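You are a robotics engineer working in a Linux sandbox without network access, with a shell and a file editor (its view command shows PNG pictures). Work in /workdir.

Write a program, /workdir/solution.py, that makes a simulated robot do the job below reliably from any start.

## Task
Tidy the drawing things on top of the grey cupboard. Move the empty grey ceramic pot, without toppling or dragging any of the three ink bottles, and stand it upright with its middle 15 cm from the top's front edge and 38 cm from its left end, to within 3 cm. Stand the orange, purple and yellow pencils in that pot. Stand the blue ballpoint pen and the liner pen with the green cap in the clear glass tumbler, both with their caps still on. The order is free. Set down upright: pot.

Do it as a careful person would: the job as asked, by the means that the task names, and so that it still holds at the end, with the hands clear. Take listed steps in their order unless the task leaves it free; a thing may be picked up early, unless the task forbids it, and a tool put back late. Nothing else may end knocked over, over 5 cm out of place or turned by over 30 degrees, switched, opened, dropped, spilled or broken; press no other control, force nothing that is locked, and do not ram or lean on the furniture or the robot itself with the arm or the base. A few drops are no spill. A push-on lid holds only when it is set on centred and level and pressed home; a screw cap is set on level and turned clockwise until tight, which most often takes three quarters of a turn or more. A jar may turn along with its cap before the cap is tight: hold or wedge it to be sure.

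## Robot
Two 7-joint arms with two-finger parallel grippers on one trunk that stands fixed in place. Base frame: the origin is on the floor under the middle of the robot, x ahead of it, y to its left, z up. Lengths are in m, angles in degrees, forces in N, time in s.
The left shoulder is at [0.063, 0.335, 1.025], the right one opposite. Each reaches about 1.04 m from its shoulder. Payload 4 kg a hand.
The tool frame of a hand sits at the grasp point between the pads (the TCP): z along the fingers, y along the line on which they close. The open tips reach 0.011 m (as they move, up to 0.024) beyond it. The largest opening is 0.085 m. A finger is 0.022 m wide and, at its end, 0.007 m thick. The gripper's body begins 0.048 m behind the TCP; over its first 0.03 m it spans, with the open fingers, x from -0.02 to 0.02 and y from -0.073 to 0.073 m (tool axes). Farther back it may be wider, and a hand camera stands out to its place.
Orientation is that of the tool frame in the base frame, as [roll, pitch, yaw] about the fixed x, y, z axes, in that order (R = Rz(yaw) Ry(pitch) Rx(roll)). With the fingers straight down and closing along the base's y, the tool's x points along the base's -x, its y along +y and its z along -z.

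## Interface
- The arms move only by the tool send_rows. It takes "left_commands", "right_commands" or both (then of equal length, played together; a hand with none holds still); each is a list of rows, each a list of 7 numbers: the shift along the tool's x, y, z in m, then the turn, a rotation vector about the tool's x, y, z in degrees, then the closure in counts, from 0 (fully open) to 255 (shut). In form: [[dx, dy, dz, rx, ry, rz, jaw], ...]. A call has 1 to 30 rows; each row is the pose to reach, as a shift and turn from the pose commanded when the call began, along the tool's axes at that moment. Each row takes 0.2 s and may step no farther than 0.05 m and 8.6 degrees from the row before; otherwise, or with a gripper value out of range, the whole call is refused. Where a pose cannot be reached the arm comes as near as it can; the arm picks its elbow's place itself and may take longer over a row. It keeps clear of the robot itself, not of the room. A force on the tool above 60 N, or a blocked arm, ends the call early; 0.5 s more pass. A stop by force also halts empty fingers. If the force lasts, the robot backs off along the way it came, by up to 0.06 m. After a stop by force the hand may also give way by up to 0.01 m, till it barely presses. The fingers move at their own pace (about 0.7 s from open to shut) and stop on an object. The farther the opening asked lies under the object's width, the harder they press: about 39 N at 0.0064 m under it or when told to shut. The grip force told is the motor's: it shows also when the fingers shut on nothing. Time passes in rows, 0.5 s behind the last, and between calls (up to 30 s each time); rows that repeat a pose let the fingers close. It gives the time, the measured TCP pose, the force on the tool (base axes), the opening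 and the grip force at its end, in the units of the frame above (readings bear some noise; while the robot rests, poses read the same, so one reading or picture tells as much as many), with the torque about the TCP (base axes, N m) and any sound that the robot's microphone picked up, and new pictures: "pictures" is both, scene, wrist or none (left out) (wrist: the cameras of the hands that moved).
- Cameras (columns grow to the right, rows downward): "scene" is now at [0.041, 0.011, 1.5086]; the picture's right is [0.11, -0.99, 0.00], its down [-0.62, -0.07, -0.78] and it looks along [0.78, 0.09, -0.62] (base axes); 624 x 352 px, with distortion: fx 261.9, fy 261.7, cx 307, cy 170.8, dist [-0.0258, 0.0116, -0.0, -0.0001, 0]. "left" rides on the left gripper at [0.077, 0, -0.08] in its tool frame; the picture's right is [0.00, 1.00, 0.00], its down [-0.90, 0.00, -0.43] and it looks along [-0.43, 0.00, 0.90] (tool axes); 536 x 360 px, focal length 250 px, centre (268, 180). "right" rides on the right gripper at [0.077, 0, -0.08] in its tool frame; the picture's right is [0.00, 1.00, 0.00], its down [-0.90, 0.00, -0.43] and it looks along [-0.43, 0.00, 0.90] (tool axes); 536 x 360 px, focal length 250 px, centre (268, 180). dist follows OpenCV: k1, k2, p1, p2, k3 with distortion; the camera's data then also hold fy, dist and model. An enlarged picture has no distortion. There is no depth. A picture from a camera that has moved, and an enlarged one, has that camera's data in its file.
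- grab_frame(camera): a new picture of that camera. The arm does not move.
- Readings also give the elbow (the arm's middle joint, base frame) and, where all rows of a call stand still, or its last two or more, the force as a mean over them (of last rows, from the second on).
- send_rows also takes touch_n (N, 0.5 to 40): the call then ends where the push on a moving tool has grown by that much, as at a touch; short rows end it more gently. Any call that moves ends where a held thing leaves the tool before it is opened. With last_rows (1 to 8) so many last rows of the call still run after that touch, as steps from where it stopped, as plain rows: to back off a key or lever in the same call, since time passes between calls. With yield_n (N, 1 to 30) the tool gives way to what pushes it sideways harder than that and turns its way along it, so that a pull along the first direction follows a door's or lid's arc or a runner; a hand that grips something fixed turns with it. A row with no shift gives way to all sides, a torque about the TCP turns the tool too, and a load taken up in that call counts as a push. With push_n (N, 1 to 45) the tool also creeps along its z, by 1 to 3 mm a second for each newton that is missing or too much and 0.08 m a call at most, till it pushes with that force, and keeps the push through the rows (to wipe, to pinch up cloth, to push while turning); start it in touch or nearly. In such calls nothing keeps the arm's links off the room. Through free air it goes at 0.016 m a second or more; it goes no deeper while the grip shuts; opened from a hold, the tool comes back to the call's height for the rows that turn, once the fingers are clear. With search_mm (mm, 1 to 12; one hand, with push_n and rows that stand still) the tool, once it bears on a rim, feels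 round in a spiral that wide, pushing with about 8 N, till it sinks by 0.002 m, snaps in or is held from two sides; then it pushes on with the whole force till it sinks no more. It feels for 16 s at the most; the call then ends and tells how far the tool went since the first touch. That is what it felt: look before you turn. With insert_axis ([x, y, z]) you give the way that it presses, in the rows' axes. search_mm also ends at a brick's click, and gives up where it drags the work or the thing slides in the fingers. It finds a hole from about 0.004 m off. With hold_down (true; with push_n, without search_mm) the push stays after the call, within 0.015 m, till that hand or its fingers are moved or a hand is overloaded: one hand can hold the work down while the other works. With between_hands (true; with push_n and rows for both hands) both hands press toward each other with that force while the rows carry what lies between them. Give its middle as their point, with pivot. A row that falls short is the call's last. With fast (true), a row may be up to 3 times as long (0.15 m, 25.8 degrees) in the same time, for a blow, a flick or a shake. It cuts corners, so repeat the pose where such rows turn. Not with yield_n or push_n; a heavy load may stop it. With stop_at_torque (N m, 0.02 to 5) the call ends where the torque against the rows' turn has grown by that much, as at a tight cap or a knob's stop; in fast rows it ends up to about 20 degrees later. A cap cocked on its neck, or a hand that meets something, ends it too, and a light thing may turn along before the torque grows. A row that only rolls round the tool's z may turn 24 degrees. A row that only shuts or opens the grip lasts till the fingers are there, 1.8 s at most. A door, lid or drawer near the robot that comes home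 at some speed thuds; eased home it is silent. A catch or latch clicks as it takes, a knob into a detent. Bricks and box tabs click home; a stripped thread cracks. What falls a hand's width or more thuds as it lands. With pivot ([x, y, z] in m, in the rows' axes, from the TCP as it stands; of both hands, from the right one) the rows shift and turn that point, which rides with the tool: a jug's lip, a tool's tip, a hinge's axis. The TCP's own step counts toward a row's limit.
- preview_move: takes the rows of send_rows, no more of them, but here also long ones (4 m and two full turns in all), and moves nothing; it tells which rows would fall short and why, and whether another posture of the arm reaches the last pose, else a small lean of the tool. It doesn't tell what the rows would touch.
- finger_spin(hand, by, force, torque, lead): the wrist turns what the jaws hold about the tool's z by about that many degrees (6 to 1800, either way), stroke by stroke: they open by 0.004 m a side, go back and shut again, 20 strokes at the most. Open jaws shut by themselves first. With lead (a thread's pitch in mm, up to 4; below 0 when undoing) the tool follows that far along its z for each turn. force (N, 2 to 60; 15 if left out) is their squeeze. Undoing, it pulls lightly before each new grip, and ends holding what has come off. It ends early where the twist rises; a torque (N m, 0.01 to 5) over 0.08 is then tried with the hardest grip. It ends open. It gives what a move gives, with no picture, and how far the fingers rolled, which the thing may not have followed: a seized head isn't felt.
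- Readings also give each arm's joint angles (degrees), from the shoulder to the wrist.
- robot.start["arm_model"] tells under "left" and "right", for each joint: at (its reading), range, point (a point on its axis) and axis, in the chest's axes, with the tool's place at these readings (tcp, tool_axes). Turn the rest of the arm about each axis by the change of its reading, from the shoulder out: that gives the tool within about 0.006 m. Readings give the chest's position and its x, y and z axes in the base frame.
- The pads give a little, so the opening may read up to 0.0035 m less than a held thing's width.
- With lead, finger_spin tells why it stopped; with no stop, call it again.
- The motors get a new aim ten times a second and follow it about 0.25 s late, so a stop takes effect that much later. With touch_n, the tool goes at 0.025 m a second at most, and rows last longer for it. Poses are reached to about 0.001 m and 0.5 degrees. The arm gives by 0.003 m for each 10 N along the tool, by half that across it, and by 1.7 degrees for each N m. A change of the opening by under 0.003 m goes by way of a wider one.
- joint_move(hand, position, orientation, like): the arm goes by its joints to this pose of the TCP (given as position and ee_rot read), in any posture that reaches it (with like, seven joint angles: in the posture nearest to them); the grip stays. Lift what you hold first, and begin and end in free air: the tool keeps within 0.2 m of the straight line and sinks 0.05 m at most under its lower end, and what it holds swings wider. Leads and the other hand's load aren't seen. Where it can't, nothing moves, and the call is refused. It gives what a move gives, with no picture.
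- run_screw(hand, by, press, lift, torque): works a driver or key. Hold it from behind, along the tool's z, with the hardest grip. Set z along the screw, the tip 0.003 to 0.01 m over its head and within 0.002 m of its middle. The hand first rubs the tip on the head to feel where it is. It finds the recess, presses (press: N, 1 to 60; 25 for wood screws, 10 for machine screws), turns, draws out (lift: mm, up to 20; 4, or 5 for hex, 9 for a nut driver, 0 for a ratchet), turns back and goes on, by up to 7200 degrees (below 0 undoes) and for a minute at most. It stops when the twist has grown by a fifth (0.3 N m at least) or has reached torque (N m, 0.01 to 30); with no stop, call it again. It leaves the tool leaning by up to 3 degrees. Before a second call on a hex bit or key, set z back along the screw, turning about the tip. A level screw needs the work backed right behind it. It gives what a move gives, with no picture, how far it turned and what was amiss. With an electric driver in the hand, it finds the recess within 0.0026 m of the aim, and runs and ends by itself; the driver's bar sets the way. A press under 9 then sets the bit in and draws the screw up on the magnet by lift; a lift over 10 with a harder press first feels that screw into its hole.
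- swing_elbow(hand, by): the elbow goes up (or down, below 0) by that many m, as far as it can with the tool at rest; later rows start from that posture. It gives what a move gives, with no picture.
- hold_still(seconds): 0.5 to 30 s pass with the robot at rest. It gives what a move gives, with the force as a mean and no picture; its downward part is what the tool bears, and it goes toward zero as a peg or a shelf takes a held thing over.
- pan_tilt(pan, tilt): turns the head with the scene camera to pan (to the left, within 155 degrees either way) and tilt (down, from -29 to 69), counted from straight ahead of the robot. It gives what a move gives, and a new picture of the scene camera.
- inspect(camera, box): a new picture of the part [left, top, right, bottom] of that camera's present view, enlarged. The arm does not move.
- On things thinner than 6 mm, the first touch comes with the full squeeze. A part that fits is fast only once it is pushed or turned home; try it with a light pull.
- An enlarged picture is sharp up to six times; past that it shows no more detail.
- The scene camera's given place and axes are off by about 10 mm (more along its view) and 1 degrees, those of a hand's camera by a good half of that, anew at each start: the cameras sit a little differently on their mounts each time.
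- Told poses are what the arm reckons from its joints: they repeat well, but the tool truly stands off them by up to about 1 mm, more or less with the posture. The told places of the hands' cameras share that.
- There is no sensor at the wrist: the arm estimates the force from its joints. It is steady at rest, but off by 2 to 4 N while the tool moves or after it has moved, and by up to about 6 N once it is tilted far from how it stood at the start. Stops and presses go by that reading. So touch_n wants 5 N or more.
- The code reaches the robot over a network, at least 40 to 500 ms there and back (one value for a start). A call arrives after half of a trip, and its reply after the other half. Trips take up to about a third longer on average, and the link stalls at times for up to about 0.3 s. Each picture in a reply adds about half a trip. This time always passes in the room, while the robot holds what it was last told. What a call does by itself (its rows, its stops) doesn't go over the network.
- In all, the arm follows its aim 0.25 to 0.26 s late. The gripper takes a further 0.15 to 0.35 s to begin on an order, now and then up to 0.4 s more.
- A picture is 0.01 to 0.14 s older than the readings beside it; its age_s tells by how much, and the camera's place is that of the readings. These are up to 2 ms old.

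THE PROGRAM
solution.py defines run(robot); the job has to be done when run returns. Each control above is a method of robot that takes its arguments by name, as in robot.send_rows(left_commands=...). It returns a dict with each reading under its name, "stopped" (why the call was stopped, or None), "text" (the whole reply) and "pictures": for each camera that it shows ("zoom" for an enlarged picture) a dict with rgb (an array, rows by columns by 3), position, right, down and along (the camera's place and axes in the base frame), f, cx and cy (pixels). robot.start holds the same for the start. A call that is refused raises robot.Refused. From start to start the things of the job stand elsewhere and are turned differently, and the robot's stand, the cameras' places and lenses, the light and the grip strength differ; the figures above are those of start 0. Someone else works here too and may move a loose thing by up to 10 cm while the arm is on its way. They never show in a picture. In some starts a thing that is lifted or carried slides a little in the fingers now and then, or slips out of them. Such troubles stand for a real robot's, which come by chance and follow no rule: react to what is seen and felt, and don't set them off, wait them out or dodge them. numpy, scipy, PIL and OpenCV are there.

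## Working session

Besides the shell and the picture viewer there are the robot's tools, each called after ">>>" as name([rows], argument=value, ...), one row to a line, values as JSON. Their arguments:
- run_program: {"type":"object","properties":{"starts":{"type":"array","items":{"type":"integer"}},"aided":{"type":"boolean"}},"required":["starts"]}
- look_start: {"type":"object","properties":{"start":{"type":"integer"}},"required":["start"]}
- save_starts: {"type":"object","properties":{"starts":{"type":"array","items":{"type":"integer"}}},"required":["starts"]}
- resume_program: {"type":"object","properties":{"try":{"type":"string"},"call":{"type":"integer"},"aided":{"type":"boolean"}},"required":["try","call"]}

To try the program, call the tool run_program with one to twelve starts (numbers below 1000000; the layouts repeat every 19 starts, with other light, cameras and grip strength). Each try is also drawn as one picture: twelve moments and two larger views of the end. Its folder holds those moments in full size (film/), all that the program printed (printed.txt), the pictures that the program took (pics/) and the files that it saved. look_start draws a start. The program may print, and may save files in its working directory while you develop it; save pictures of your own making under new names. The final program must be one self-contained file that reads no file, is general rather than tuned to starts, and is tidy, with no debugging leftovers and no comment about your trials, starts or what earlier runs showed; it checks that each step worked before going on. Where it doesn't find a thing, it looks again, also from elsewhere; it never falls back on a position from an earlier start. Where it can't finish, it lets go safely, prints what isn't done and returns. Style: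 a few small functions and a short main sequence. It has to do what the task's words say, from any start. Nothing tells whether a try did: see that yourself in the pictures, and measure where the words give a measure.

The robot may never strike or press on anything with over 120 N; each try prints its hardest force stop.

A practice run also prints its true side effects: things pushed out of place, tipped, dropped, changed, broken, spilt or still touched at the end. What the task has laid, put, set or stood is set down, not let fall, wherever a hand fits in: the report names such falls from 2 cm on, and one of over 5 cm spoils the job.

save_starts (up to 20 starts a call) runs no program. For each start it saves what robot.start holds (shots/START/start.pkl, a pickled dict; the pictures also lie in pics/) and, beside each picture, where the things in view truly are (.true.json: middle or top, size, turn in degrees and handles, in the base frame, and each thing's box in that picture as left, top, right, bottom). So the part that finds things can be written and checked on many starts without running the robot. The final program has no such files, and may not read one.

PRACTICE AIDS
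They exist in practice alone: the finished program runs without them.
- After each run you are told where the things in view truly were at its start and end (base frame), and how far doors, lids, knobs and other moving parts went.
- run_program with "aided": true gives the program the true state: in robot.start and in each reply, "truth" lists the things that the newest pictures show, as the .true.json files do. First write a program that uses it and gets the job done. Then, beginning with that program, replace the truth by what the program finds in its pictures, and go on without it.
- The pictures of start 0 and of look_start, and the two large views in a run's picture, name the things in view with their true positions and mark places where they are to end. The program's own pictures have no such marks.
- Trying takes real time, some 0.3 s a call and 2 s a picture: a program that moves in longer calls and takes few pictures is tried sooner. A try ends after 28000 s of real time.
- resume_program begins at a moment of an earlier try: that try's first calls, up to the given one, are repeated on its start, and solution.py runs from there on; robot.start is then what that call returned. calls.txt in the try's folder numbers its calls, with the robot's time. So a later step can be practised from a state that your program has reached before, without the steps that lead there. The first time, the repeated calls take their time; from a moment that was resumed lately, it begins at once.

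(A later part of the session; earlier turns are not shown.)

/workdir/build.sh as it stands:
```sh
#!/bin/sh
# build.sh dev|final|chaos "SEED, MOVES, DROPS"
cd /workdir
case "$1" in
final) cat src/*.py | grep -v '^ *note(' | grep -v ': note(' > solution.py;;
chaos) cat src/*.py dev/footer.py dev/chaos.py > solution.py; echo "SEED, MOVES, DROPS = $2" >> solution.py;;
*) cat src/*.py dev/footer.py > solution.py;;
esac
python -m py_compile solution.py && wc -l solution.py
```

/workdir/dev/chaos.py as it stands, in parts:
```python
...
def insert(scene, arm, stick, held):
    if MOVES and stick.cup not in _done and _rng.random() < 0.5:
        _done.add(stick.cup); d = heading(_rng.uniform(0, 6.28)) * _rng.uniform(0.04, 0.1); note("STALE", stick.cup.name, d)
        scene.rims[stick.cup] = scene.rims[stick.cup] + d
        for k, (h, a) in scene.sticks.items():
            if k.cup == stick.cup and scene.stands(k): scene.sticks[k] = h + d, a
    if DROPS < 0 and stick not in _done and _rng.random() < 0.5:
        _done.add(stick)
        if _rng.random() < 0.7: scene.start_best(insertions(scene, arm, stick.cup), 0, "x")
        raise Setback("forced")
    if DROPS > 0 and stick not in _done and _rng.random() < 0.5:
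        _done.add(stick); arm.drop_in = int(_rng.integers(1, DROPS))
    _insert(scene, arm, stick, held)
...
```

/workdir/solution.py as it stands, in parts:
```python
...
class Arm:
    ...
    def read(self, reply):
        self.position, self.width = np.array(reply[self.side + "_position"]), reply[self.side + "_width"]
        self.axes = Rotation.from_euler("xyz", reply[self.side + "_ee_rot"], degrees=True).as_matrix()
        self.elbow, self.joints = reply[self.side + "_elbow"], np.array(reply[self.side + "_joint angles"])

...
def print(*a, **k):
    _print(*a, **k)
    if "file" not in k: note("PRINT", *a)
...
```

>>> run_program(starts=[23,26,33,41,44,48,50,53])

```text
start 23: the program ran to its end; ended at 859 s after 491 calls; force stops 0; side effects: none; picture: runs/022_start23/film.png
truly, at the start (base frame, m): pen pot middle [0.83, 0.02, 0.945], turned 180.0 degrees; art cupboard top top [0.755, 0.0, 0.9], turned -90.0 degrees; coloured pencil middle [0.727, -0.11, 0.903], turned -90.0 degrees; coloured pencil middle [0.727, -0.17, 0.903], turned -90.0 degrees; coloured pencil middle [0.721, -0.23, 0.903], turned -90.0 degrees; liner pen middle [0.714, 0.13, 0.904], turned -90.0 degrees; brush glass middle [0.946, 0.016, 0.946], turned 179.0 degrees; ballpoint pen middle [0.65, 0.283, 0.904], turned -90.0 degrees; red ink bottle middle [0.83, 0.09, 0.93], turned 180.0 degrees; blue ink bottle middle [0.83, -0.05, 0.93], turned 180.0 degrees; brown ink bottle middle [0.83, -0.11, 0.93], turned 180.0 degrees
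truly, at the end (base frame, m): pen pot middle [0.675, -0.004, 0.945], turned -176.0 degrees; art cupboard top top [0.755, 0.0, 0.9], turned -90.0 degrees; coloured pencil middle [0.68, 0.01, 0.971], turned 162.0 degrees; coloured pencil middle [0.651, -0.002, 0.98], turned 142.0 degrees; coloured pencil middle [0.697, -0.009, 0.974], turned 140.0 degrees; liner pen middle [0.947, -0.013, 0.983], turned 38.0 degrees; brush glass middle [0.946, 0.016, 0.946], turned 179.0 degrees; ballpoint pen middle [0.954, 0.027, 0.969], turned 163.0 degrees; red ink bottle middle [0.83, 0.09, 0.93], turned 180.0 degrees; blue ink bottle middle [0.83, -0.05, 0.93], turned 180.0 degrees; brown ink bottle middle [0.83, -0.11, 0.93], turned 180.0 degrees; ink bottle cap middle [0.65, -0.6, 0.937], turned -90.0 degrees; black ink bottle middle [0.65, -0.6, 0.91], turned -90.0 degrees; spray bottle trigger middle [0.83, -0.214, 1.125], turned to -0.0 degrees (shut 0.0, open 20.0); spray bottle middle [0.83, -0.25, 1.035], turned -90.0 degrees
truly, parts that move: spray bottle trigger turns from 0 (shut) to 20 (open) degrees: -0 at the start, -0 to -0 on the way, -0 at the end
Laying the orange pencil aside to make room for the pot.
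Setback: no hand can get to the glass tumbler
Setback: the pot is not where it was
All done.

start 26: the program ran to its end; ended at 556 s after 299 calls; force stops 0; side effects: none; picture: runs/022_start26/film.png
truly, at the start (base frame, m): pen pot middle [0.78, 0.02, 0.945], turned 180.0 degrees; art cupboard top top [0.705, 0.0, 0.9], turned -90.0 degrees; coloured pencil middle [0.677, -0.11, 0.903], turned -90.0 degrees; coloured pencil middle [0.677, -0.17, 0.903], turned -90.0 degrees; coloured pencil middle [0.671, -0.23, 0.903], turned -90.0 degrees; liner pen middle [0.664, 0.13, 0.904], turned -90.0 degrees; brush glass middle [0.89, 0.297, 0.946], turned 85.0 degrees; ballpoint pen middle [0.6, 0.283, 0.904], turned -90.0 degrees; red ink bottle middle [0.78, 0.09, 0.93], turned 180.0 degrees; blue ink bottle middle [0.78, -0.05, 0.93], turned 180.0 degrees; brown ink bottle middle [0.78, -0.11, 0.93], turned 180.0 degrees; pen cap middle [0.601, 0.354, 0.905], turned -90.0 degrees; spray bottle trigger middle [0.78, -0.214, 1.125], turned to -0.0 degrees (shut 0.0, open 20.0)
truly, at the end (base frame, m): pen pot middle [0.625, -0.005, 0.945], turned 178.0 degrees; art cupboard top top [0.705, 0.0, 0.9], turned -90.0 degrees; coloured pencil middle [0.641, 0.012, 0.979], turned 131.0 degrees; coloured pencil middle [0.601, -0.002, 0.98], turned 133.0 degrees; coloured pencil middle [0.631, -0.027, 0.974], turned 143.0 degrees; liner pen middle [0.865, 0.283, 0.982], turned 56.0 degrees; brush glass middle [0.89, 0.297, 0.946], turned 85.0 degrees; ballpoint pen middle [0.895, 0.284, 0.969], turned 173.0 degrees; red ink bottle middle [0.78, 0.09, 0.93], turned 180.0 degrees; blue ink bottle middle [0.78, -0.05, 0.93], turned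 180.0 degrees; brown ink bottle middle [0.78, -0.11, 0.93], turned 180.0 degrees; ink bottle cap middle [0.6, -0.6, 0.937], turned -90.0 degrees; spray bottle trigger middle [0.78, -0.214, 1.125], turned to -0.0 degrees (shut 0.0, open 20.0); black ink bottle middle [0.6, -0.6, 0.91], turned -90.0 degrees; spray bottle middle [0.78, -0.25, 1.035], turned -90.0 degrees
truly, parts that move: spray bottle trigger turns from 0 (shut) to 20 (open) degrees: -0 at the start, -0 to -0 on the way, -0 at the end
Setback: the pot has been moved
All done.

start 33: the program ran to its end; ended at 791 s after 528 calls; force stops 0; side effects: none; picture: runs/022_start33/film.png
truly, at the start (base frame, m): pen pot middle [0.83, 0.02, 0.945], turned 180.0 degrees; art cupboard top top [0.755, 0.0, 0.9], turned -90.0 degrees; coloured pencil middle [0.727, -0.11, 0.903], turned -90.0 degrees; coloured pencil middle [0.727, -0.17, 0.903], turned -90.0 degrees; coloured pencil middle [0.721, -0.23, 0.903], turned -90.0 degrees; liner pen middle [0.714, 0.13, 0.904], turned -90.0 degrees; brush glass middle [0.762, 0.244, 0.946], turned 140.0 degrees; ballpoint pen middle [0.65, 0.283, 0.904], turned -90.0 degrees; red ink bottle middle [0.83, 0.09, 0.93], turned 180.0 degrees; blue ink bottle middle [0.83, -0.05, 0.93], turned 180.0 degrees; brown ink bottle middle [0.83, -0.11, 0.93], turned 180.0 degrees
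truly, at the end (base frame, m): pen pot middle [0.677, -0.002, 0.945], turned 178.0 degrees; art cupboard top top [0.755, 0.0, 0.9], turned -90.0 degrees; coloured pencil middle [0.653, -0.005, 0.98], turned -172.0 degrees; coloured pencil middle [0.693, 0.016, 0.979], turned 142.0 degrees; coloured pencil middle [0.669, 0.02, 0.974], turned 143.0 degrees; liner pen middle [0.79, 0.241, 0.982], turned 55.0 degrees; brush glass middle [0.762, 0.244, 0.946], turned 140.0 degrees; ballpoint pen middle [0.767, 0.231, 0.969], turned 149.0 degrees; red ink bottle middle [0.83, 0.09, 0.93], turned 180.0 degrees; blue ink bottle middle [0.83, -0.05, 0.93], turned 180.0 degrees; brown ink bottle middle [0.83, -0.11, 0.93], turned 180.0 degrees; ink bottle cap middle [0.65, -0.6, 0.937], turned -90.0 degrees; black ink bottle middle [0.65, -0.6, 0.91], turned -90.0 degrees; spray bottle trigger middle [0.83, -0.214, 1.125], turned to -0.0 degrees (shut 0.0, open 20.0); pen cap middle [0.785, 0.19, 1.025], turned 149.0 degrees; spray bottle middle [0.83, -0.25, 1.035], turned -90.0 degrees
truly, parts that move: spray bottle trigger turns from 0 (shut) to 20 (open) degrees: -0 at the start, -0 to -0 on the way, -0 at the end
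Setback: the pot has been moved
Setback: no hand can get to the pot
All done.

start 41: the program ran to its end; ended at 775 s after 465 calls; force stops 0; side effects: none; picture: runs/022_start41/film.png
truly, at the start (base frame, m): pen pot middle [0.78, 0.02, 0.945], turned -180.0 degrees; art cupboard top top [0.705, 0.0, 0.9], turned -90.0 degrees; coloured pencil middle [0.677, -0.11, 0.903], turned -90.0 degrees; coloured pencil middle [0.677, -0.17, 0.903], turned -90.0 degrees; coloured pencil middle [0.672, -0.23, 0.903], turned -90.0 degrees; liner pen middle [0.664, 0.13, 0.904], turned -90.0 degrees; brush glass middle [0.891, 0.073, 0.946], turned -54.0 degrees; ballpoint pen middle [0.6, 0.283, 0.904], turned -90.0 degrees; red ink bottle middle [0.78, 0.09, 0.93], turned 180.0 degrees; blue ink bottle middle [0.78, -0.05, 0.93], turned 180.0 degrees; brown ink bottle middle [0.78, -0.11, 0.93], turned 180.0 degrees; pen cap middle [0.601, 0.355, 0.905], turned -90.0 degrees; spray bottle trigger middle [0.78, -0.213, 1.125], turned to -0.0 degrees (shut 0.0, open 20.0)
truly, at the end (base frame, m): pen pot middle [0.621, -0.002, 0.945], turned -179.0 degrees; art cupboard top top [0.705, 0.0, 0.9], turned -90.0 degrees; coloured pencil middle [0.611, 0.02, 0.98], turned 50.0 degrees; coloured pencil middle [0.636, 0.017, 0.98], turned 114.0 degrees; coloured pencil middle [0.635, -0.02, 0.974], turned 111.0 degrees; liner pen middle [0.92, 0.072, 0.982], turned 114.0 degrees; brush glass middle [0.891, 0.073, 0.946], turned -54.0 degrees; ballpoint pen middle [0.892, 0.059, 0.969], turned 144.0 degrees; red ink bottle middle [0.78, 0.09, 0.93], turned 180.0 degrees; blue ink bottle middle [0.78, -0.05, 0.93], turned 180.0 degrees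; brown ink bottle middle [0.78, -0.11, 0.93], turned 180.0 degrees; ink bottle cap middle [0.6, -0.6, 0.937], turned -90.0 degrees; spray bottle trigger middle [0.78, -0.213, 1.125], turned to -0.0 degrees (shut 0.0, open 20.0); black ink bottle middle [0.6, -0.6, 0.91], turned -90.0 degrees; spray bottle middle [0.78, -0.25, 1.035], turned -90.0 degrees
truly, parts that move: spray bottle trigger turns from 0 (shut) to 20 (open) degrees: -0 at the start, -0 to -0 on the way, -0 at the end
Laying the orange pencil aside to make room for the pot.
Setback: the glass tumbler is not where it was
Setback: the pot has been moved
Setback: what the hand held has slipped out
Setback: the orange pencil has to be laid down and taken the other way round
All done.

start 44: the program ran to its end; ended at 561 s after 313 calls; force stops 0; side effects: none; picture: runs/022_start44/film.png
truly, at the start (base frame, m): pen pot middle [0.83, -0.03, 0.945], turned -180.0 degrees; art cupboard top top [0.755, -0.05, 0.9], turned -90.0 degrees; coloured pencil middle [0.727, -0.16, 0.903], turned -90.0 degrees; coloured pencil middle [0.727, -0.22, 0.903], turned -90.0 degrees; coloured pencil middle [0.722, -0.28, 0.903], turned -90.0 degrees; liner pen middle [0.714, 0.08, 0.904], turned -90.0 degrees; brush glass middle [0.926, 0.23, 0.946], turned -120.0 degrees; ballpoint pen middle [0.65, 0.233, 0.904], turned -90.0 degrees; red ink bottle middle [0.83, 0.04, 0.93], turned 180.0 degrees; blue ink bottle middle [0.83, -0.1, 0.93], turned 180.0 degrees; brown ink bottle middle [0.83, -0.16, 0.93], turned 180.0 degrees; pen cap middle [0.651, 0.305, 0.905], turned -90.0 degrees
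truly, at the end (base frame, m): pen pot middle [0.677, -0.054, 0.945], turned -179.0 degrees; art cupboard top top [0.755, -0.05, 0.9], turned -90.0 degrees; coloured pencil middle [0.693, -0.035, 0.98], turned 143.0 degrees; coloured pencil middle [0.657, -0.041, 0.98], turned 125.0 degrees; coloured pencil middle [0.691, -0.072, 0.974], turned 137.0 degrees; liner pen middle [0.899, 0.221, 0.982], turned 24.0 degrees; brush glass middle [0.926, 0.23, 0.946], turned -120.0 degrees; ballpoint pen middle [0.93, 0.217, 0.969], turned 154.0 degrees; red ink bottle middle [0.83, 0.04, 0.93], turned 180.0 degrees; blue ink bottle middle [0.83, -0.1, 0.93], turned 180.0 degrees; brown ink bottle middle [0.83, -0.16, 0.93], turned 180.0 degrees; spray bottle trigger middle [0.83, -0.263, 1.125], turned to -0.0 degrees (shut 0.0, open 20.0); ink bottle cap middle [0.65, -0.65, 0.937], turned -90.0 degrees; black ink bottle middle [0.65, -0.65, 0.91], turned -90.0 degrees; spray bottle middle [0.83, -0.3, 1.035], turned -90.0 degrees
truly, parts that move: spray bottle trigger turns from 0 (shut) to 20 (open) degrees: -0 at the start, -0 to -0 on the way, -0 at the end
Setback: the pot has been moved
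All done.

start 48: the program ran to its end; ended at 532 s after 306 calls; force stops 0; side effects: none; picture: runs/022_start48/film.png
truly, at the start (base frame, m): pen pot middle [0.83, 0.02, 0.945], turned 180.0 degrees; art cupboard top top [0.755, 0.0, 0.9], turned -90.0 degrees; coloured pencil middle [0.727, -0.11, 0.903], turned -90.0 degrees; coloured pencil middle [0.727, -0.17, 0.903], turned -90.0 degrees; coloured pencil middle [0.721, -0.23, 0.903], turned -90.0 degrees; liner pen middle [0.714, 0.13, 0.904], turned -90.0 degrees; brush glass middle [0.811, 0.213, 0.946], turned 34.0 degrees; ballpoint pen middle [0.65, 0.283, 0.904], turned -90.0 degrees; red ink bottle middle [0.83, 0.09, 0.93], turned 180.0 degrees; blue ink bottle middle [0.83, -0.05, 0.93], turned 180.0 degrees; brown ink bottle middle [0.83, -0.11, 0.93], turned 180.0 degrees
truly, at the end (base frame, m): pen pot middle [0.674, -0.002, 0.945], turned 179.0 degrees; art cupboard top top [0.755, 0.0, 0.9], turned -90.0 degrees; coloured pencil middle [0.689, 0.017, 0.979], turned 153.0 degrees; coloured pencil middle [0.65, 0.001, 0.98], turned 138.0 degrees; coloured pencil middle [0.668, -0.024, 0.974], turned 76.0 degrees; liner pen middle [0.806, 0.236, 0.977], turned 14.0 degrees; brush glass middle [0.811, 0.213, 0.946], turned 34.0 degrees; ballpoint pen middle [0.816, 0.2, 0.969], turned 124.0 degrees; red ink bottle middle [0.83, 0.09, 0.93], turned 180.0 degrees; blue ink bottle middle [0.83, -0.05, 0.93], turned 180.0 degrees; brown ink bottle middle [0.83, -0.11, 0.93], turned 180.0 degrees; ink bottle cap middle [0.65, -0.6, 0.937], turned -90.0 degrees; black ink bottle middle [0.65, -0.6, 0.91], turned -90.0 degrees; spray bottle trigger middle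 [0.83, -0.214, 1.125], turned to -0.0 degrees (shut 0.0, open 20.0); spray bottle middle [0.83, -0.25, 1.035], turned -90.0 degrees
truly, parts that move: spray bottle trigger turns from 0 (shut) to 20 (open) degrees: -0 at the start, -0 to -0 on the way, -0 at the end
Setback: the pot has been moved
All done.

start 50: the program ran to its end; ended at 756 s after 394 calls; force stops 0; side effects: none; picture: runs/022_start50/film.png
truly, at the start (base frame, m): pen pot middle [0.78, 0.02, 0.945], turned 180.0 degrees; art cupboard top top [0.705, 0.0, 0.9], turned -90.0 degrees; coloured pencil middle [0.677, -0.11, 0.903], turned -90.0 degrees; coloured pencil middle [0.677, -0.17, 0.903], turned -90.0 degrees; coloured pencil middle [0.671, -0.23, 0.903], turned -90.0 degrees; liner pen middle [0.664, 0.13, 0.904], turned -90.0 degrees; brush glass middle [0.878, 0.108, 0.946], turned -97.0 degrees; ballpoint pen middle [0.6, 0.283, 0.904], turned -90.0 degrees; red ink bottle middle [0.78, 0.09, 0.93], turned 180.0 degrees; blue ink bottle middle [0.78, -0.05, 0.93], turned 180.0 degrees; brown ink bottle middle [0.78, -0.11, 0.93], turned 180.0 degrees; pen cap middle [0.601, 0.354, 0.905], turned -90.0 degrees
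truly, at the end (base frame, m): pen pot middle [0.624, -0.002, 0.945], turned 180.0 degrees; art cupboard top top [0.705, 0.0, 0.9], turned -90.0 degrees; coloured pencil middle [0.638, 0.017, 0.979], turned 143.0 degrees; coloured pencil middle [0.599, -0.001, 0.98], turned 140.0 degrees; coloured pencil middle [0.629, -0.024, 0.974], turned 144.0 degrees; liner pen middle [0.906, 0.114, 0.982], turned 49.0 degrees; brush glass middle [0.878, 0.108, 0.946], turned -97.0 degrees; ballpoint pen middle [0.882, 0.095, 0.969], turned 160.0 degrees; red ink bottle middle [0.78, 0.09, 0.93], turned 180.0 degrees; blue ink bottle middle [0.78, -0.05, 0.93], turned 180.0 degrees; brown ink bottle middle [0.78, -0.11, 0.93], turned 180.0 degrees; ink bottle cap middle [0.6, -0.6, 0.937], turned -90.0 degrees; spray bottle trigger middle [0.78, -0.214, 1.125], turned to -0.0 degrees (shut 0.0, open 20.0); black ink bottle middle [0.6, -0.6, 0.91], turned -90.0 degrees; spray bottle middle [0.78, -0.25, 1.035], turned -90.0 degrees
truly, parts that move: spray bottle trigger turns from 0 (shut) to 20 (open) degrees: -0 at the start, -0 to -0 on the way, -0 at the end
Setback: the pot has been moved
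All done.

start 53: the program ran to its end; ended at 552 s after 319 calls; force stops 0; side effects: none; picture: runs/022_start53/film.png
truly, at the start (base frame, m): pen pot middle [0.78, -0.03, 0.945], turned -180.0 degrees; art cupboard top top [0.705, -0.05, 0.9], turned -90.0 degrees; coloured pencil middle [0.677, -0.16, 0.903], turned -90.0 degrees; coloured pencil middle [0.677, -0.22, 0.903], turned -90.0 degrees; coloured pencil middle [0.672, -0.28, 0.903], turned -90.0 degrees; liner pen middle [0.664, 0.08, 0.904], turned -90.0 degrees; brush glass middle [0.838, 0.148, 0.946], turned 92.0 degrees; ballpoint pen middle [0.6, 0.233, 0.904], turned -90.0 degrees; red ink bottle middle [0.78, 0.04, 0.93], turned 180.0 degrees; blue ink bottle middle [0.78, -0.1, 0.93], turned 180.0 degrees; brown ink bottle middle [0.78, -0.16, 0.93], turned 180.0 degrees; spray bottle trigger middle [0.78, -0.263, 1.125], turned to -0.0 degrees (shut 0.0, open 20.0); pen cap middle [0.601, 0.305, 0.905], turned -90.0 degrees; spray bottle middle [0.78, -0.3, 1.035], turned -90.0 degrees
truly, at the end (base frame, m): pen pot middle [0.623, -0.054, 0.945], turned 165.0 degrees; art cupboard top top [0.705, -0.05, 0.9], turned -90.0 degrees; coloured pencil middle [0.64, -0.037, 0.979], turned 139.0 degrees; coloured pencil middle [0.599, -0.051, 0.98], turned -133.0 degrees; coloured pencil middle [0.616, -0.075, 0.975], turned 137.0 degrees; liner pen middle [0.818, 0.126, 0.983], turned 82.0 degrees; brush glass middle [0.838, 0.148, 0.946], turned 92.0 degrees; ballpoint pen middle [0.844, 0.136, 0.969], turned 158.0 degrees; red ink bottle middle [0.78, 0.04, 0.93], turned 180.0 degrees; blue ink bottle middle [0.78, -0.1, 0.93], turned 180.0 degrees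; brown ink bottle middle [0.78, -0.16, 0.93], turned 180.0 degrees; spray bottle trigger middle [0.78, -0.263, 1.125], turned to -0.0 degrees (shut 0.0, open 20.0); ink bottle cap middle [0.6, -0.65, 0.937], turned -90.0 degrees; spray bottle middle [0.78, -0.3, 1.035], turned -90.0 degrees; black ink bottle middle [0.6, -0.65, 0.91], turned -90.0 degrees
truly, parts that move: spray bottle trigger turns from 0 (shut) to 20 (open) degrees: -0 at the start, -0 to -0 on the way, -0 at the end
Setback: no hand can take hold of the yellow pencil
Setback: the pot has been moved
Setback: the left hand was stopped on its way
All done.
```

```bash
cd /workdir && grep -B16 "slipped out" runs/022_start41/notes.txt | cut -c1-300; echo; grep -A22 "slipped out" runs/022_start41/notes.txt | grep "orange" | cut -c1-200; echo ======23; grep -n "pinch \|PRINT\|STALE\|SHUFF\|lowered" runs/022_start23/notes.txt | cut -c1-170; echo =====33;  grep -n "pinch \|PRINT\|STALE\|SHUFF\|lowered" runs/022_start33/notes.txt | cut -c1-170
```

```text
[332] purple pencil lying 0.746 (array([ 0.514, -0.22 ,  0.907]), array([0.993, 0.117, 0.   ]))
[332] yellow pencil lying 0.797 (array([ 0.599, -0.23 ,  0.907]), array([ 1.   , -0.004,  0.   ]))
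[332] dict_values([(array([ 0.619, -0.003,  0.992]), 0.6052557826042175), (array([0.89 , 0.072, 0.993]), 0.44378501176834106)]) dict_values([[array([0.78, 0.09]), array([ 0.78, -0.11]), array([ 0.78, -0.05])], [array([ 0.777, -0.271])]])
[334]    start_best/sweep/follow right 10 t 558.6 [0.5268, -0.3126, 1.1266] [1.8, -0.8, -0.9] 0.028 [23.5, 0.1, 41.7, 105.6, -39.6, 53.2, 128.9] [0.0678, -0.3341, 1.4461] 
[335]    start_best/sweep/follow right 10 t 561.2 [0.5514, -0.2057, 1.0549] [0.6, -0.3, -0.8] 0.028 [34.8, 16.9, 31.7, 89.3, -17.0, 61.2, 150.6] [0.167, -0.2631, 1.4261] 
[336]    start_best/sweep/follow right 6 t 562.9 [0.5652, -0.1494, 1.0175] [1.8, -0.2, 0.5] 0.028 [34.4, 29.6, 23.6, 74.1, -10.6, 73.5, 168.2] [0.2369, -0.216, 1.389] 
[336] pinch right 0.03 True 5
[337] close 0.812 [0.    0.001 0.   ] [ 1.    -0.014  0.   ]
[338]    pick_up/go/follow right 8 t 565.4 [0.5643, -0.1493, 0.9564] [1.2, 0.2, 0.6] 0.028 [32.7, 31.9, 19.9, 81.5, -10.0, 63.5, 167.2] [0.2519, -0.2139, 1.381] 
[339] close 0.805 [-0.  0.  0.] [ 1.    -0.024  0.   ]
[340]    pick_up/go/follow right 4 t 566.9 [0.565, -0.148, 0.9348] [0.8, -0.6, -1.3] 0.028 [32.3, 33.5, 19.2, 82.9, -10.4, 61.0, 166.9] [0.2609, -0.21, 1.3739] 
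[341]    pick_up/feel_down/follow right 20 t 570.8 [0.5647, -0.1479, 0.9242] [1.3, -1.2, 1.2] 0.028 [29.1, 33.8, 13.8, 83.7, -7.2, 59.1, 164.3] [0.2679, -0.2199, 1.3741] ["stopped in row 17 (right hand): the force on the tool changed by as much as was asked; the commanded pose now lies on the row's 
[342]    pick_up/set_fingers/follow right 1 t 572.1 [0.5648, -0.1479, 0.9249] [2.9, -1.0, 1.7] 0.008 [29.1, 33.7, 13.9, 83.7, -7.1, 59.0, 164.3] [0.2682, -0.221, 1.3739] 
[343]    in_hand/go/follow right 6 t 573.9 [0.5567, -0.1485, 0.9638] [1.5, -0.4, -0.3] 0.007 [29.3, 30.6, 13.6, 81.4, -5.9, 64.4, 163.3] [0.2509, -0.2299, 1.386] 
[343] STALE pot [-0.009  0.085  0.   ]
[345]    start_best/sweep/follow right 10 t 576.9 [0.5777, -0.0635, 1.0596] [1.1, 0.1, 0.3] 0.0 [29.8, 21.3, 15.9, 85.0, -28.1, 54.1, 132.1] [0.197, -0.2582, 1.416] ['stopped in row 10 (right hand): the held thing left the tool; the commanded pose is now the measured one']
[345] PRINT Setback: what the hand held has slipped out

[351] orange pencil lying 0.76 (array([ 0.566, -0.022,  0.907]), array([ 0.738, -0.675,  0.   ]))
======23
24:[35] pinch right 0.03 True 5
36:[47] SHUFFLED orange pencil (array([ 0.62 , -0.082,  0.904]), array([0.78 , 0.625, 0.002]))
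51:[62] pinch left 0.018 True 5
65:[77] SHUFFLED liner pen (array([0.605, 0.094, 0.905]), array([ 0.986, -0.167, -0.005]))
73:[86] pinch left 0.053 True 5
85:[98] SHUFFLED ballpoint pen (array([0.643, 0.301, 0.905]), array([ 0.73 , -0.683,  0.002]))
103:[117] SHUFFLED pot [ 0.77  -0.019  0.903]
110:[124] pinch right 0.03 True 5
118:[131] PRINT Laying the orange pencil aside to make room for the pot.
167:[182] pinch left 0.053 True 5
175:[189] STALE glass tumbler [ 0.081 -0.039  0.   ]
181:[195] PRINT Setback: no hand can get to the glass tumbler
225:[240] pinch left 0.018 True 5
242:[258] lowered [-0.    -0.    -0.003]
306:[320] pinch right 0.03 True 5
323:[338] lowered [ 0.     0.    -0.002]
339:[350] pinch right 0.03 True 5
347:[357] STALE pot [0.023 0.085 0.   ]
359:[371] PRINT Setback: the pot is not where it was
374:[382] pinch right 0.03 True 5
391:[400] lowered [ 0.001  0.001 -0.003]
409:[413] pinch left 0.053 True 5
446:[452] lowered [-0.    -0.    -0.003]
465:[465] pinch right 0.03 True 5
482:[483] lowered [-0.     0.    -0.002]
498:[491] PRINT All done.
=====33
24:[35] pinch right 0.03 True 5
36:[47] SHUFFLED purple pencil (array([ 0.585, -0.189,  0.904]), array([0.98 , 0.199, 0.005]))
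45:[57] pinch right 0.03 True 5
61:[73] SHUFFLED orange pencil (array([ 0.69 , -0.201,  0.904]), array([0.976, 0.219, 0.002]))
72:[85] pinch right 0.03 True 5
85:[98] SHUFFLED yellow pencil (array([ 0.591, -0.288,  0.904]), array([0.997, 0.073, 0.005]))
104:[118] SHUFFLED pot [0.772 0.052 0.902]
111:[125] PRINT Setback: the pot has been moved
147:[163] pinch left 0.053 True 5
155:[170] STALE glass tumbler [ 0.061 -0.079  0.   ]
168:[185] lowered [-0.001 -0.    -0.   ]
209:[226] pinch left 0.018 True 5
228:[246] lowered [ 0.001 -0.    -0.001]
295:[308] pinch right 0.03 True 5
404:[417] PRINT Setback: no hand can get to the pot
426:[434] pinch right 0.03 True 5
443:[452] lowered [ 0.002  0.    -0.002]
461:[465] pinch right 0.03 True 5
469:[472] STALE pot [ 0.061 -0.069  0.   ]
483:[488] lowered [ 0.    -0.    -0.002]
502:[501] pinch right 0.03 True 5
519:[519] lowered [ 0.     0.    -0.002]
536:[528] PRINT All done.
```

```bash
cd /workdir && sed -n 288,404p runs/022_start33/notes.txt | cut -c1-260 | awk 'NR<=40 || NR>105'; echo; sed -n 409,447p runs/022_start23/notes.txt | cut -c1-200 | tail -32
```

```text
[303] purple pencil lying 0.755 (array([ 0.586, -0.189,  0.906]), array([0.981, 0.196, 0.   ]))
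[303] yellow pencil lying 0.822 (array([ 0.59 , -0.288,  0.906]), array([0.997, 0.072, 0.   ]))
[303] dict_values([(array([ 0.676, -0.003,  0.991]), 0.637321949005127), (array([0.762, 0.244, 0.992]), 0.5573632121086121)]) dict_values([[array([0.83, 0.09]), array([ 0.83, -0.11]), array([ 0.83, -0.05])], [array([ 0.827, -0.27 ])]])
[305]    start_best/sweep/follow right 10 t 551.3 [0.5646, -0.3527, 1.145] [-1.9, -1.3, 1.1] 0.028 [5.3, 6.7, 34.9, 100.4, -53.2, 60.7, 25.6] [0.1128, -0.3322, 1.442] 
[306]    start_best/sweep/follow right 10 t 553.9 [0.6282, -0.2865, 1.09] [-1.1, -1.3, 1.2] 0.028 [23.9, 21.4, 42.3, 83.7, -39.1, 63.6, -58.6] [0.2069, -0.273, 1.4151] 
[307]    start_best/sweep/follow right 10 t 556.5 [0.6934, -0.2199, 1.0367] [-0.8, -1.1, 0.0] 0.028 [28.3, 45.3, 52.2, 52.5, -40.9, 85.8, -134.5] [0.33, -0.1941, 1.3169] 
[308]    start_best/sweep/follow right 4 t 557.9 [0.7176, -0.1951, 1.0156] [-0.2, -1.2, 1.4] 0.028 [23.9, 55.5, 53.4, 32.1, -44.1, 97.7, -165.6] [0.383, -0.1961, 1.259] 
[308] pinch right 0.03 True 5
[309] close 0.81 [ 0.001 -0.001  0.   ] [0.974 0.225 0.   ]
[310]    pick_up/go/follow right 7 t 560.2 [0.7171, -0.1957, 0.9559] [-2.1, -1.6, 0.2] 0.028 [27.6, 57.2, 54.8, 43.0, -45.3, 89.4, -160.4] [0.3801, -0.172, 1.2479] 
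[311] close 0.816 [ 0.    -0.001  0.   ] [0.97  0.242 0.   ]
[312]    pick_up/go/follow right 4 t 561.8 [0.7179, -0.1962, 0.9327] [-1.6, -2.1, 0.2] 0.028 [28.7, 57.8, 54.3, 47.1, -45.4, 85.3, -158.3] [0.379, -0.165, 1.245] 
[313]    pick_up/feel_down/follow right 20 t 565.6 [0.7182, -0.1969, 0.9246] [-1.3, -1.1, 1.6] 0.028 [28.8, 58.1, 54.1, 48.0, -45.4, 84.2, -158.0] [0.3789, -0.164, 1.243] ["stopped in row 16 (right hand): the force on the tool changed by as much as was asked; 
[314]    pick_up/set_fingers/follow right 1 t 567.0 [0.7182, -0.1968, 0.9251] [-1.2, -1.1, 1.8] 0.007 [28.8, 58.1, 54.1, 48.0, -45.4, 84.3, -158.0] [0.3789, -0.164, 1.243] 
[315]    in_hand/go/follow right 6 t 568.8 [0.7108, -0.1984, 0.9653] [-0.9, -1.2, 1.0] 0.007 [28.4, 55.4, 54.4, 45.5, -44.0, 88.4, -159.2] [0.3708, -0.1711, 1.2599] 
[316] PREVIEW right hand would fall short: row 10 (row 10: joint 4 at its end (1 is at the shoulder); short by 0.011 m and 199.0 degrees; another posture of the arm reaches the last pose)
[317] PREVIEW right hand would fall short: row 10 (row 10: joint 4 at its end (1 is at the shoulder); short by 0.012 m and 189.0 degrees; another posture of the arm reaches the last pose)
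[318] PREVIEW right hand would fall short: row 2, 3, 4, 5, 6, 7, 8, 9, 10, 11 (row 2: joint 7 at its end (1 is at the shoulder); short by 0.024 m and 12.0 degrees; another posture of the arm reaches the last pose)
[319] PREVIEW right hand would fall short: row 3, 4, 5, 6, 7, 8, 9, 10, 11 (row 3: joint 7 at its end (1 is at the shoulder); short by 0.029 m and 17.0 degrees; another posture of the arm reaches the last pose)
[320] PREVIEW right hand would fall short: row 2, 3, 4, 5, 6, 7, 8, 9, 10, 11 (row 2: joint 7 at its end (1 is at the shoulder); short by 0.02 m and 10.0 degrees; another posture of the arm reaches the last pose)
[321] PREVIEW right hand would fall short: row 2, 3, 4, 5, 6, 7, 8, 9, 10, 11 (row 2: joint 7 at its end (1 is at the shoulder); short by 0.01 m and 6.0 degrees; another posture of the arm reaches the last pose)
[322] PREVIEW right hand would fall short: row 11 (row 11: joint 4 at its end (1 is at the shoulder); short by 0.01 m and 205.0 degrees; another posture of the arm reaches the last pose)
[323] PREVIEW right hand would fall short: row 11 (row 11: joint 4 at its end (1 is at the shoulder); short by 0.011 m and 193.0 degrees; another posture of the arm reaches the last pose)
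[324] PREVIEW right hand would fall short: row 2, 3, 4, 5, 6, 7, 8, 9, 10, 11 (row 2: joint 7 at its end (1 is at the shoulder); short by 0.023 m and 12.0 degrees; another posture of the arm reaches the last pose)
[325] PREVIEW right hand would fall short: row 2, 3, 4, 5, 6, 7, 8, 9, 10, 11 (row 2: joint 7 at its end (1 is at the shoulder); short by 0.027 m and 12.0 degrees; another posture of the arm reaches the last pose)
[326] PREVIEW right hand would fall short: row 11 (row 11: joint 4 at its end (1 is at the shoulder); short by 0.011 m and 199.0 degrees; another posture of the arm reaches the last pose)
[327] PREVIEW right hand would fall short: row 11 (row 11: joint 4 at its end (1 is at the shoulder); short by 0.01 m and 190.0 degrees; another posture of the arm reaches the last pose)
[328] PREVIEW right hand would fall short: row 10 (row 10: joint 4 at its end (1 is at the shoulder); short by 0.011 m and 202.0 degrees; another posture of the arm reaches the last pose)
[329] PREVIEW right hand would fall short: row 10 (row 10: joint 4 at its end (1 is at the shoulder); short by 0.011 m and 194.0 degrees; another posture of the arm reaches the last pose)
[330] PREVIEW right hand would fall short: row 3, 4, 5, 6, 7, 8, 9, 10, 11, 12 (row 3: joint 7 at its end (1 is at the shoulder); short by 0.018 m and 12.0 degrees; another posture of the arm reaches the last pose)
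[331] PREVIEW right hand would fall short: row 3, 4, 5, 6, 7, 8, 9, 10, 11, 12, 13 (row 3: joint 7 at its end (1 is at the shoulder); short by 0.021 m and 14.0 degrees; another posture of the arm reaches the last pose)
[332] PREVIEW right hand would fall short: row 2, 3, 4, 5, 6, 7, 8, 9, 10, 11 (row 2: joint 7 at its end (1 is at the shoulder); short by 0.011 m and 7.0 degrees; another posture of the arm reaches the last pose)
[333] PREVIEW right hand would fall short: row 3, 4, 5, 6, 7, 8, 9, 10, 11 (row 3: joint 7 at its end (1 is at the shoulder); short by 0.034 m and 19.0 degrees; another posture of the arm reaches the last pose)
[334] PREVIEW right hand would fall short: row 11 (row 11: joint 4 at its end (1 is at the shoulder); short by 0.01 m and 194.0 degrees; another posture of the arm reaches the last pose)
[335] PREVIEW right hand would fall short: row 11, 12, 13, 14, 15, 16 (row 11: joint 7 at its end (1 is at the shoulder); short by 0.01 m and 183.0 degrees; another posture of the arm reaches the last pose)
[336] PREVIEW right hand would fall short: row 2, 3, 4, 5, 6, 7, 8, 9, 10, 11 (row 2: joint 7 at its end (1 is at the shoulder); short by 0.016 m and 9.0 degrees; another posture of the arm reaches the last pose)
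[337] PREVIEW right hand would fall short: row 2, 3, 4, 5, 6, 7, 8, 9, 10, 11 (row 2: joint 7 at its end (1 is at the shoulder); short by 0.022 m and 9.0 degrees; another posture of the arm reaches the last pose)
[338] PREVIEW right hand would fall short: row 11 (row 11: joint 4 at its end (1 is at the shoulder); short by 0.01 m and 192.0 degrees; another posture of the arm reaches the last pose)
[339] PREVIEW right hand would fall short: row 10 (row 10: joint 4, 7 at its end (1 is at the shoulder); short by 0.012 m and 194.0 degrees; another posture of the arm reaches the last pose)
[340] PREVIEW right hand would fall short: row 2, 3, 4, 5, 6, 7, 8, 9, 10 (row 2: joint 7 at its end (1 is at the shoulder); short by 0.034 m and 16.0 degrees; another posture of the arm reaches the last pose)
[406] PREVIEW right hand would fall short: row 3, 4, 5, 6, 7, 8, 9, 10, 11, 12, 13 (row 3: joint 7 at its end (1 is at the shoulder); short by 0.008 m and 6.0 degrees; another posture of the arm reaches the last pose)
[407] PREVIEW right hand would fall short: row 3, 4, 5, 6, 7, 8, 9, 10, 11, 12, 13 (row 3: joint 7 at its end (1 is at the shoulder); short by 0.01 m and 8.0 degrees; another posture of the arm reaches the last pose)
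[408] PREVIEW right hand would fall short: row 3, 4, 5, 6, 7, 8, 9, 10, 11, 12 (row 3: joint 7 at its end (1 is at the shoulder); short by 0.022 m and 15.0 degrees; another posture of the arm reaches the last pose)
[409] PREVIEW right hand would fall short: row 3, 4, 5, 6, 7, 8, 9, 10, 11, 12 (row 3: joint 7 at its end (1 is at the shoulder); short by 0.024 m and 17.0 degrees; another posture of the arm reaches the last pose)
[410] PREVIEW right hand would fall short: row 11 (row 11: joint 4 at its end (1 is at the shoulder); short by 0.009 m and 214.0 degrees; another posture of the arm reaches the last pose)
[411] PREVIEW right hand would fall short: row 11, 12, 13, 14, 15, 16, 17 (row 11: joint 6, 7 at its end (1 is at the shoulder); short by 0.012 m and 172.0 degrees; another posture of the arm reaches the last pose)
[413]    start_best/sweep/follow right 6 t 585.5 [0.6305, -0.1101, 0.9557] [-0.8, -0.8, 0.0] 0.007 [47.8, 51.0, 61.7, 63.9, -43.8, 81.5, -175.3] [0.2881, -0.091, 1.2849] 
[414]    lay_down/feel_down/follow right 20 t 590.1 [0.6308, -0.1105, 0.9274] [0.1, -0.2, 1.1] 0.007 [48.1, 52.4, 60.6, 66.9, -44.7, 77.9, -174.0] [0.2912, -0.0851, 1.2771] 
[415]    lay_down/feel_down/follow right 17 t 591.9 [0.6302, -0.1097, 0.925] [-0.6, -0.9, 1.2] 0.007 [48.2, 52.5, 60.5, 67.1, -44.8, 77.6, -173.9] [0.2913, -0.084, 1.2759] ["stopped in row 6 (right hand): the force on the tool changed by as much as was asked; 
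[416]    lay_down/set_fingers/follow right 1 t 593.1 [0.6303, -0.1098, 0.9249] [-0.2, -1.0, 0.3] 0.028 [48.2, 52.5, 60.5, 67.2, -44.8, 77.6, -173.9] [0.2913, -0.084, 1.2759] 
[417]    lay_down/go/follow right 5 t 594.7 [0.6297, -0.1098, 0.9754] [-0.4, -1.6, 0.9] 0.028 [48.1, 50.9, 64.6, 61.7, -45.0, 85.1, -175.2] [0.287, -0.09, 1.2859] 
[417] PRINT Setback: no hand can get to the pot

[420]    in_hand/go/follow left 6 t 767.7 [0.6435, 0.1306, 0.9659] [1.7, 2.5, -0.1] 0.008 [27.3, 42.5, 17.2, 59.8, -11.0, 74.4, 168.8] [0.316, 0.2039, 1.3341] 
[421] PREVIEW left hand would fall short: row 4, 5, 6, 7, 8, 9, 10 (row 4: joint 4 at its end (1 is at the shoulder); short by 0.049 m and 17.0 degrees; no clear posture reaches the last pose from her
[422] PREVIEW left hand would fall short: row 4, 5, 6, 7, 8, 9, 10, 11, 12 (row 4: joint 4 at its end (1 is at the shoulder); short by 0.043 m and 15.0 degrees; no clear posture reaches the last pose 
[423] PREVIEW left hand would fall short: row 2, 3, 4, 5, 6, 7, 8, 9, 10, 11, 12, 13, 14, 15, 16 (row 2: joint 7 at its end (1 is at the shoulder); short by 0.008 m and 6.0 degrees; no clear posture r
[424] PREVIEW left hand would fall short: row 2, 3, 4, 5, 6, 7, 8, 9, 10, 11, 12, 13, 14, 15, 16 (row 2: joint 7 at its end (1 is at the shoulder); short by 0.01 m and 6.0 degrees; no clear posture re
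[425] PREVIEW left hand would fall short: row 7, 8, 9 (row 7: joint 4 at its end (1 is at the shoulder); short by 0.023 m and 9.0 degrees; another posture of the arm reaches the last pose)
[426] PREVIEW left hand would fall short: row 7 (row 7: joint 4 at its end (1 is at the shoulder); short by 0.015 m and 6.0 degrees; another posture of the arm reaches the last pose)
[427] PREVIEW left hand would fall short: row 3, 4, 5, 6, 7, 8, 9, 10, 11, 12, 13, 14, 15, 16 (row 3: joint 7 at its end (1 is at the shoulder); short by 0.028 m and 20.0 degrees; another posture of t
[428] PREVIEW left hand would fall short: row 2, 3, 4, 5, 6, 7, 8, 9, 10, 11, 12, 13, 14, 15, 16 (row 2: joint 7 at its end (1 is at the shoulder); short by 0.003 m and 2.0 degrees; another posture of
[430]    start_best/sweep/follow left 10 t 772.2 [0.6819, 0.1028, 1.0772] [0.8, 4.3, 0.0] 0.008 [29.5, 30.7, 23.9, 67.7, -25.7, 59.3, 130.4] [0.252, 0.228, 1.385] 
[431]    start_best/sweep/follow left 10 t 775.5 [0.7899, 0.0696, 1.137] [-0.2, 4.0, 1.1] 0.008 [23.4, 33.8, 21.5, 68.2, -55.8, 39.5, 101.2] [0.2789, 0.2421, 1.3731] 
[432]    start_best/sweep/follow left 10 t 778.1 [0.947, 0.0393, 1.1441] [-3.2, 3.4, 2.8] 0.008 [10.9, 55.5, 5.2, 46.4, -94.3, 30.4, 85.7] [0.4021, 0.2699, 1.263] 
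[433]    start_best/sweep/follow left 1 t 779.1 [0.9579, 0.0398, 1.1325] [-0.8, 3.9, 1.1] 0.008 [10.6, 58.0, 5.5, 43.2, -93.6, 30.8, 84.8] [0.412, 0.2699, 1.2471] 
[435] refind glass tumbler [0.944 0.014 0.993] 0.51
[435] held 0.31 [-0.003  0.     0.001] [ 0.    -0.     0.003]
[436] PREVIEW left hand would fall short: row 3, 4, 5, 6 (row 3: joint 4 at its end (1 is at the shoulder); short by 0.041 m and 10.0 degrees; no clear posture reaches the last pose from here; it does
[437] PREVIEW left hand would fall short: row 3, 4, 5, 6, 7 (row 3: joint 4 at its end (1 is at the shoulder); short by 0.007 m and 7.0 degrees; no clear posture reaches the last pose from here; it do
[438] PREVIEW left hand would fall short: row 16, 17, 18, 19, 20, 21 (row 16: joint 4 at its end (1 is at the shoulder); short by 0.009 m and 7.0 degrees; no clear posture reaches the last pose from h
[439] PREVIEW left hand would fall short: row 16, 17, 18, 19, 20, 21 (row 16: joint 4 at its end (1 is at the shoulder); short by 0.012 m and 10.0 degrees; no clear posture reaches the last pose from 
[441]    start_best/sweep/follow left 3 t 782.1 [0.9506, 0.0437, 1.1381] [-0.5, 4.3, -0.5] 0.008 [19.8, 52.0, 11.0, 55.0, -124.3, 13.4, 108.3] [0.375, 0.222, 1.283] 
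[443] refind glass tumbler [0.944 0.014 0.993] 0.508
[443] held 0.286 [-0.    -0.     0.001] [-0. -0. -0.]
[444] PREVIEW left hand would fall short: row 4, 5, 6 (row 4: joint 4 at its end (1 is at the shoulder); short by 0.057 m and 9.0 degrees; no clear posture reaches the last pose from here; it does wit
[445] PREVIEW left hand would fall short: row 4, 5, 6, 7 (row 4: joint 4 at its end (1 is at the shoulder); short by 0.057 m and 10.0 degrees; no clear posture reaches the last pose from here; it does
[446] PREVIEW left hand would fall short: row 16, 17, 18, 19, 20 (row 16: joint 4 at its end (1 is at the shoulder); short by 0.006 m and 5.0 degrees; no clear posture reaches the last pose from here;
[447] PREVIEW left hand would fall short: row 15, 16, 17, 18, 19 (row 15: joint 4 at its end (1 is at the shoulder); short by 0.009 m and 13.0 degrees; no clear posture reaches the last pose from here
[449]    start_best/sweep/follow left 1 t 784.7 [0.9507, 0.0432, 1.1377] [-1.5, 4.8, -1.0] 0.008 [19.8, 52.1, 10.9, 55.0, -124.2, 13.4, 108.2] [0.3749, 0.2218, 1.282] 
[450]    insert/feel_down/follow left 20 t 790.1 [0.9513, 0.0435, 1.0454] [0.2, 2.8, 0.9] 0.008 [26.3, 59.2, 25.7, 61.0, -147.2, 25.2, 119.5] [0.3878, 0.175, 1.2381] 
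[451]    insert/feel_down/follow left 1 t 791.0 [0.9506, 0.043, 1.0388] [-1.2, 3.2, 0.7] 0.008 [26.7, 59.7, 26.4, 61.4, -148.3, 25.9, 120.0] [0.3889, 0.171, 1.2338] 
[452]    insert/feel_down/follow left 19 t 794.7 [0.9506, 0.043, 1.0248] [0.0, 4.8, 3.5] 0.008 [26.8, 60.9, 26.4, 61.9, -151.1, 27.1, 122.4] [0.3919, 0.169, 1.227] ["stopped in row 16 (left hand): the
[452] lowered [-0.    -0.    -0.003]
[453]    insert/set_fingers/follow left 1 t 796.1 [0.9505, 0.043, 1.0246] [0.0, 5.6, 3.0] 0.022 [26.8, 60.9, 26.5, 62.0, -151.1, 27.1, 122.4] [0.3919, 0.169, 1.227] 
```

```bash
cd /workdir && sed -i 's/insertions(scene, arm, stick.cup)/insertions(scene, arm, stick)/' dev/chaos.py && ./build.sh final && python - <<'E'
import ast,re,collections
s=open('/workdir/solution.py').read(); t=ast.parse(s)
words=collections.Counter(re.findall(r'[A-Za-z_]\w*',s))
defs=[n.name for n in ast.walk(t) if isinstance(n,(ast.FunctionDef,ast.ClassDef))]
names=[n.id for n in ast.walk(t) if isinstance(n,ast.Name) and isinstance(n.ctx,ast.Store)]
imps=[a.asname or a.name for n in ast.walk(t) if isinstance(n,(ast.Import,ast.ImportFrom)) for a in n.names]
attrs=[n.attr for n in ast.walk(t) if isinstance(n,ast.Attribute) and isinstance(n.ctx,ast.Store)]
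print('used once:',[w for w in set(defs+names+imps+attrs) if words[w]<2])
for f in ast.walk(t):
    if isinstance(f,ast.FunctionDef):
        st={n.id for n in ast.walk(f) if isinstance(n,ast.Name) and isinstance(n.ctx,ast.Store)}|{a.arg for a in f.args.args}
        ld={n.id for n in ast.walk(f) if isinstance(n,ast.Name) and isinstance(n.ctx,ast.Load)}
        if st-ld-{'_'}: print(f.name,'unused',st-ld-{'_'})
print('longest',sorted([(f.end_lineno-f.lineno+1,f.name) for f in ast.walk(t) if isinstance(f,ast.FunctionDef)])[-6:], len(defs))
print(max(map(len,s.split('\n'))), re.findall(r'.*(?:note|truth|open\(|pickle|debug|TODO).*',s))
E
sed -n 1,80p solution.py
```

```text
939 solution.py
used once: []
refind_held unused {'scene'}
longest [(20, 'lay_down'), (20, 'move_pot'), (20, 'shade'), (22, 'pick_up'), (23, 'adjust_cameras'), (25, 'insert')] 104
120 []
"""Tidies the drawing things on the grey cupboard.

The hand cameras and the head camera are calibrated against each other on the things themselves.
The pot is carried low to its place. Each pen and pencil is picked up near one end, turned upright,
lowered to the bottom of its holder and leant on the rim. Every step is checked by sight or touch.
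"""
from contextlib import contextmanager, suppress
from dataclasses import dataclass
from functools import partial
from itertools import product

import cv2
import numpy as np
from scipy.optimize import least_squares
from scipy.spatial.transform import Rotation

UP = np.array([0.0, 0.0, 1.0])
POT_FROM_FRONT, POT_FROM_LEFT = 0.15, 0.38
LEANS = tuple(range(-150, 181, 30))     # ways to lean a pen on a rim, in degrees from where the fingers point


class Setback(Exception):
    """A step did not work out; the hands are empty and it may be tried again."""


# ---------------------------------------------------------------- the things and their shapes

@dataclass(frozen=True)
class Cup:
    name: str
    radius: float       # of the middle of the rim
    height: float
    wall: float
    bottom: float       # height of the inside bottom
    rim: str            # the shade in which the rim stands out


@dataclass(frozen=True)
class Stick:
    """A pen or pencil. Distances run from its head, the end that should finish on top."""
    name: str
    cup: Cup
    length: float
    radius: float
    bands: tuple        # (shade, from, to, radius, weight); the first is the most telling
    barrel: tuple       # from and to where it may be pinched, clear of its cap and point
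    leans: tuple = LEANS


@dataclass(frozen=True)
class Bottle:
    name: str
    count: int
    shape: tuple        # (radius, height) of the upright cylinders that cover it
    label: tuple        # (shade, radius, lower edge, upper edge)


POT = Cup("pot", 0.0325, 0.089, 0.005, 0.004, "glaze")
GLASS = Cup("glass tumbler", 0.0385, 0.090, 0.003, 0.010, "dark")


def pencil(colour, length):
    bands = ((colour, 0.020, length, 0.0038, 0.88), ("wood", 0.007, 0.018, 0.003, 0.12))
    return Stick(colour + " pencil", POT, length, 0.0036, bands, (0.030, length - 0.018))


# The ballpoint goes in first and leans away from the hand, so that its cap cannot catch on a finger.
STICKS = (
    Stick("ballpoint pen", GLASS, 0.163, 0.004,
          (("blue", 0.0, 0.038, 0.0055, 0.6), ("ink", 0.055, 0.150, 0.002, 0.4)), (0.053, 0.133), (-30, -60, 60)),
    Stick("liner pen", GLASS, 0.1355, 0.0045,
          (("green", 0.0985, 0.1355, 0.0048, 0.45), ("white", 0.005, 0.0985, 0.0045, 0.4),
           ("green", 0.0, 0.005, 0.0045, 0.15)), (0.018, 0.084)),
    pencil("orange", 0.154), pencil("purple", 0.154), pencil("yellow", 0.143))
INK_BOTTLES = Bottle("ink bottles", 3, ((0.025, 0.045), (0.015, 0.060)), ("white", 0.025, 0.008, 0.030))
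SPRAY_BOTTLE = Bottle("spray bottle", 1, ((0.062, 0.275),), ("warm", 0.033, 0.018, 0.102))


# ---------------------------------------------------------------- geometry
```

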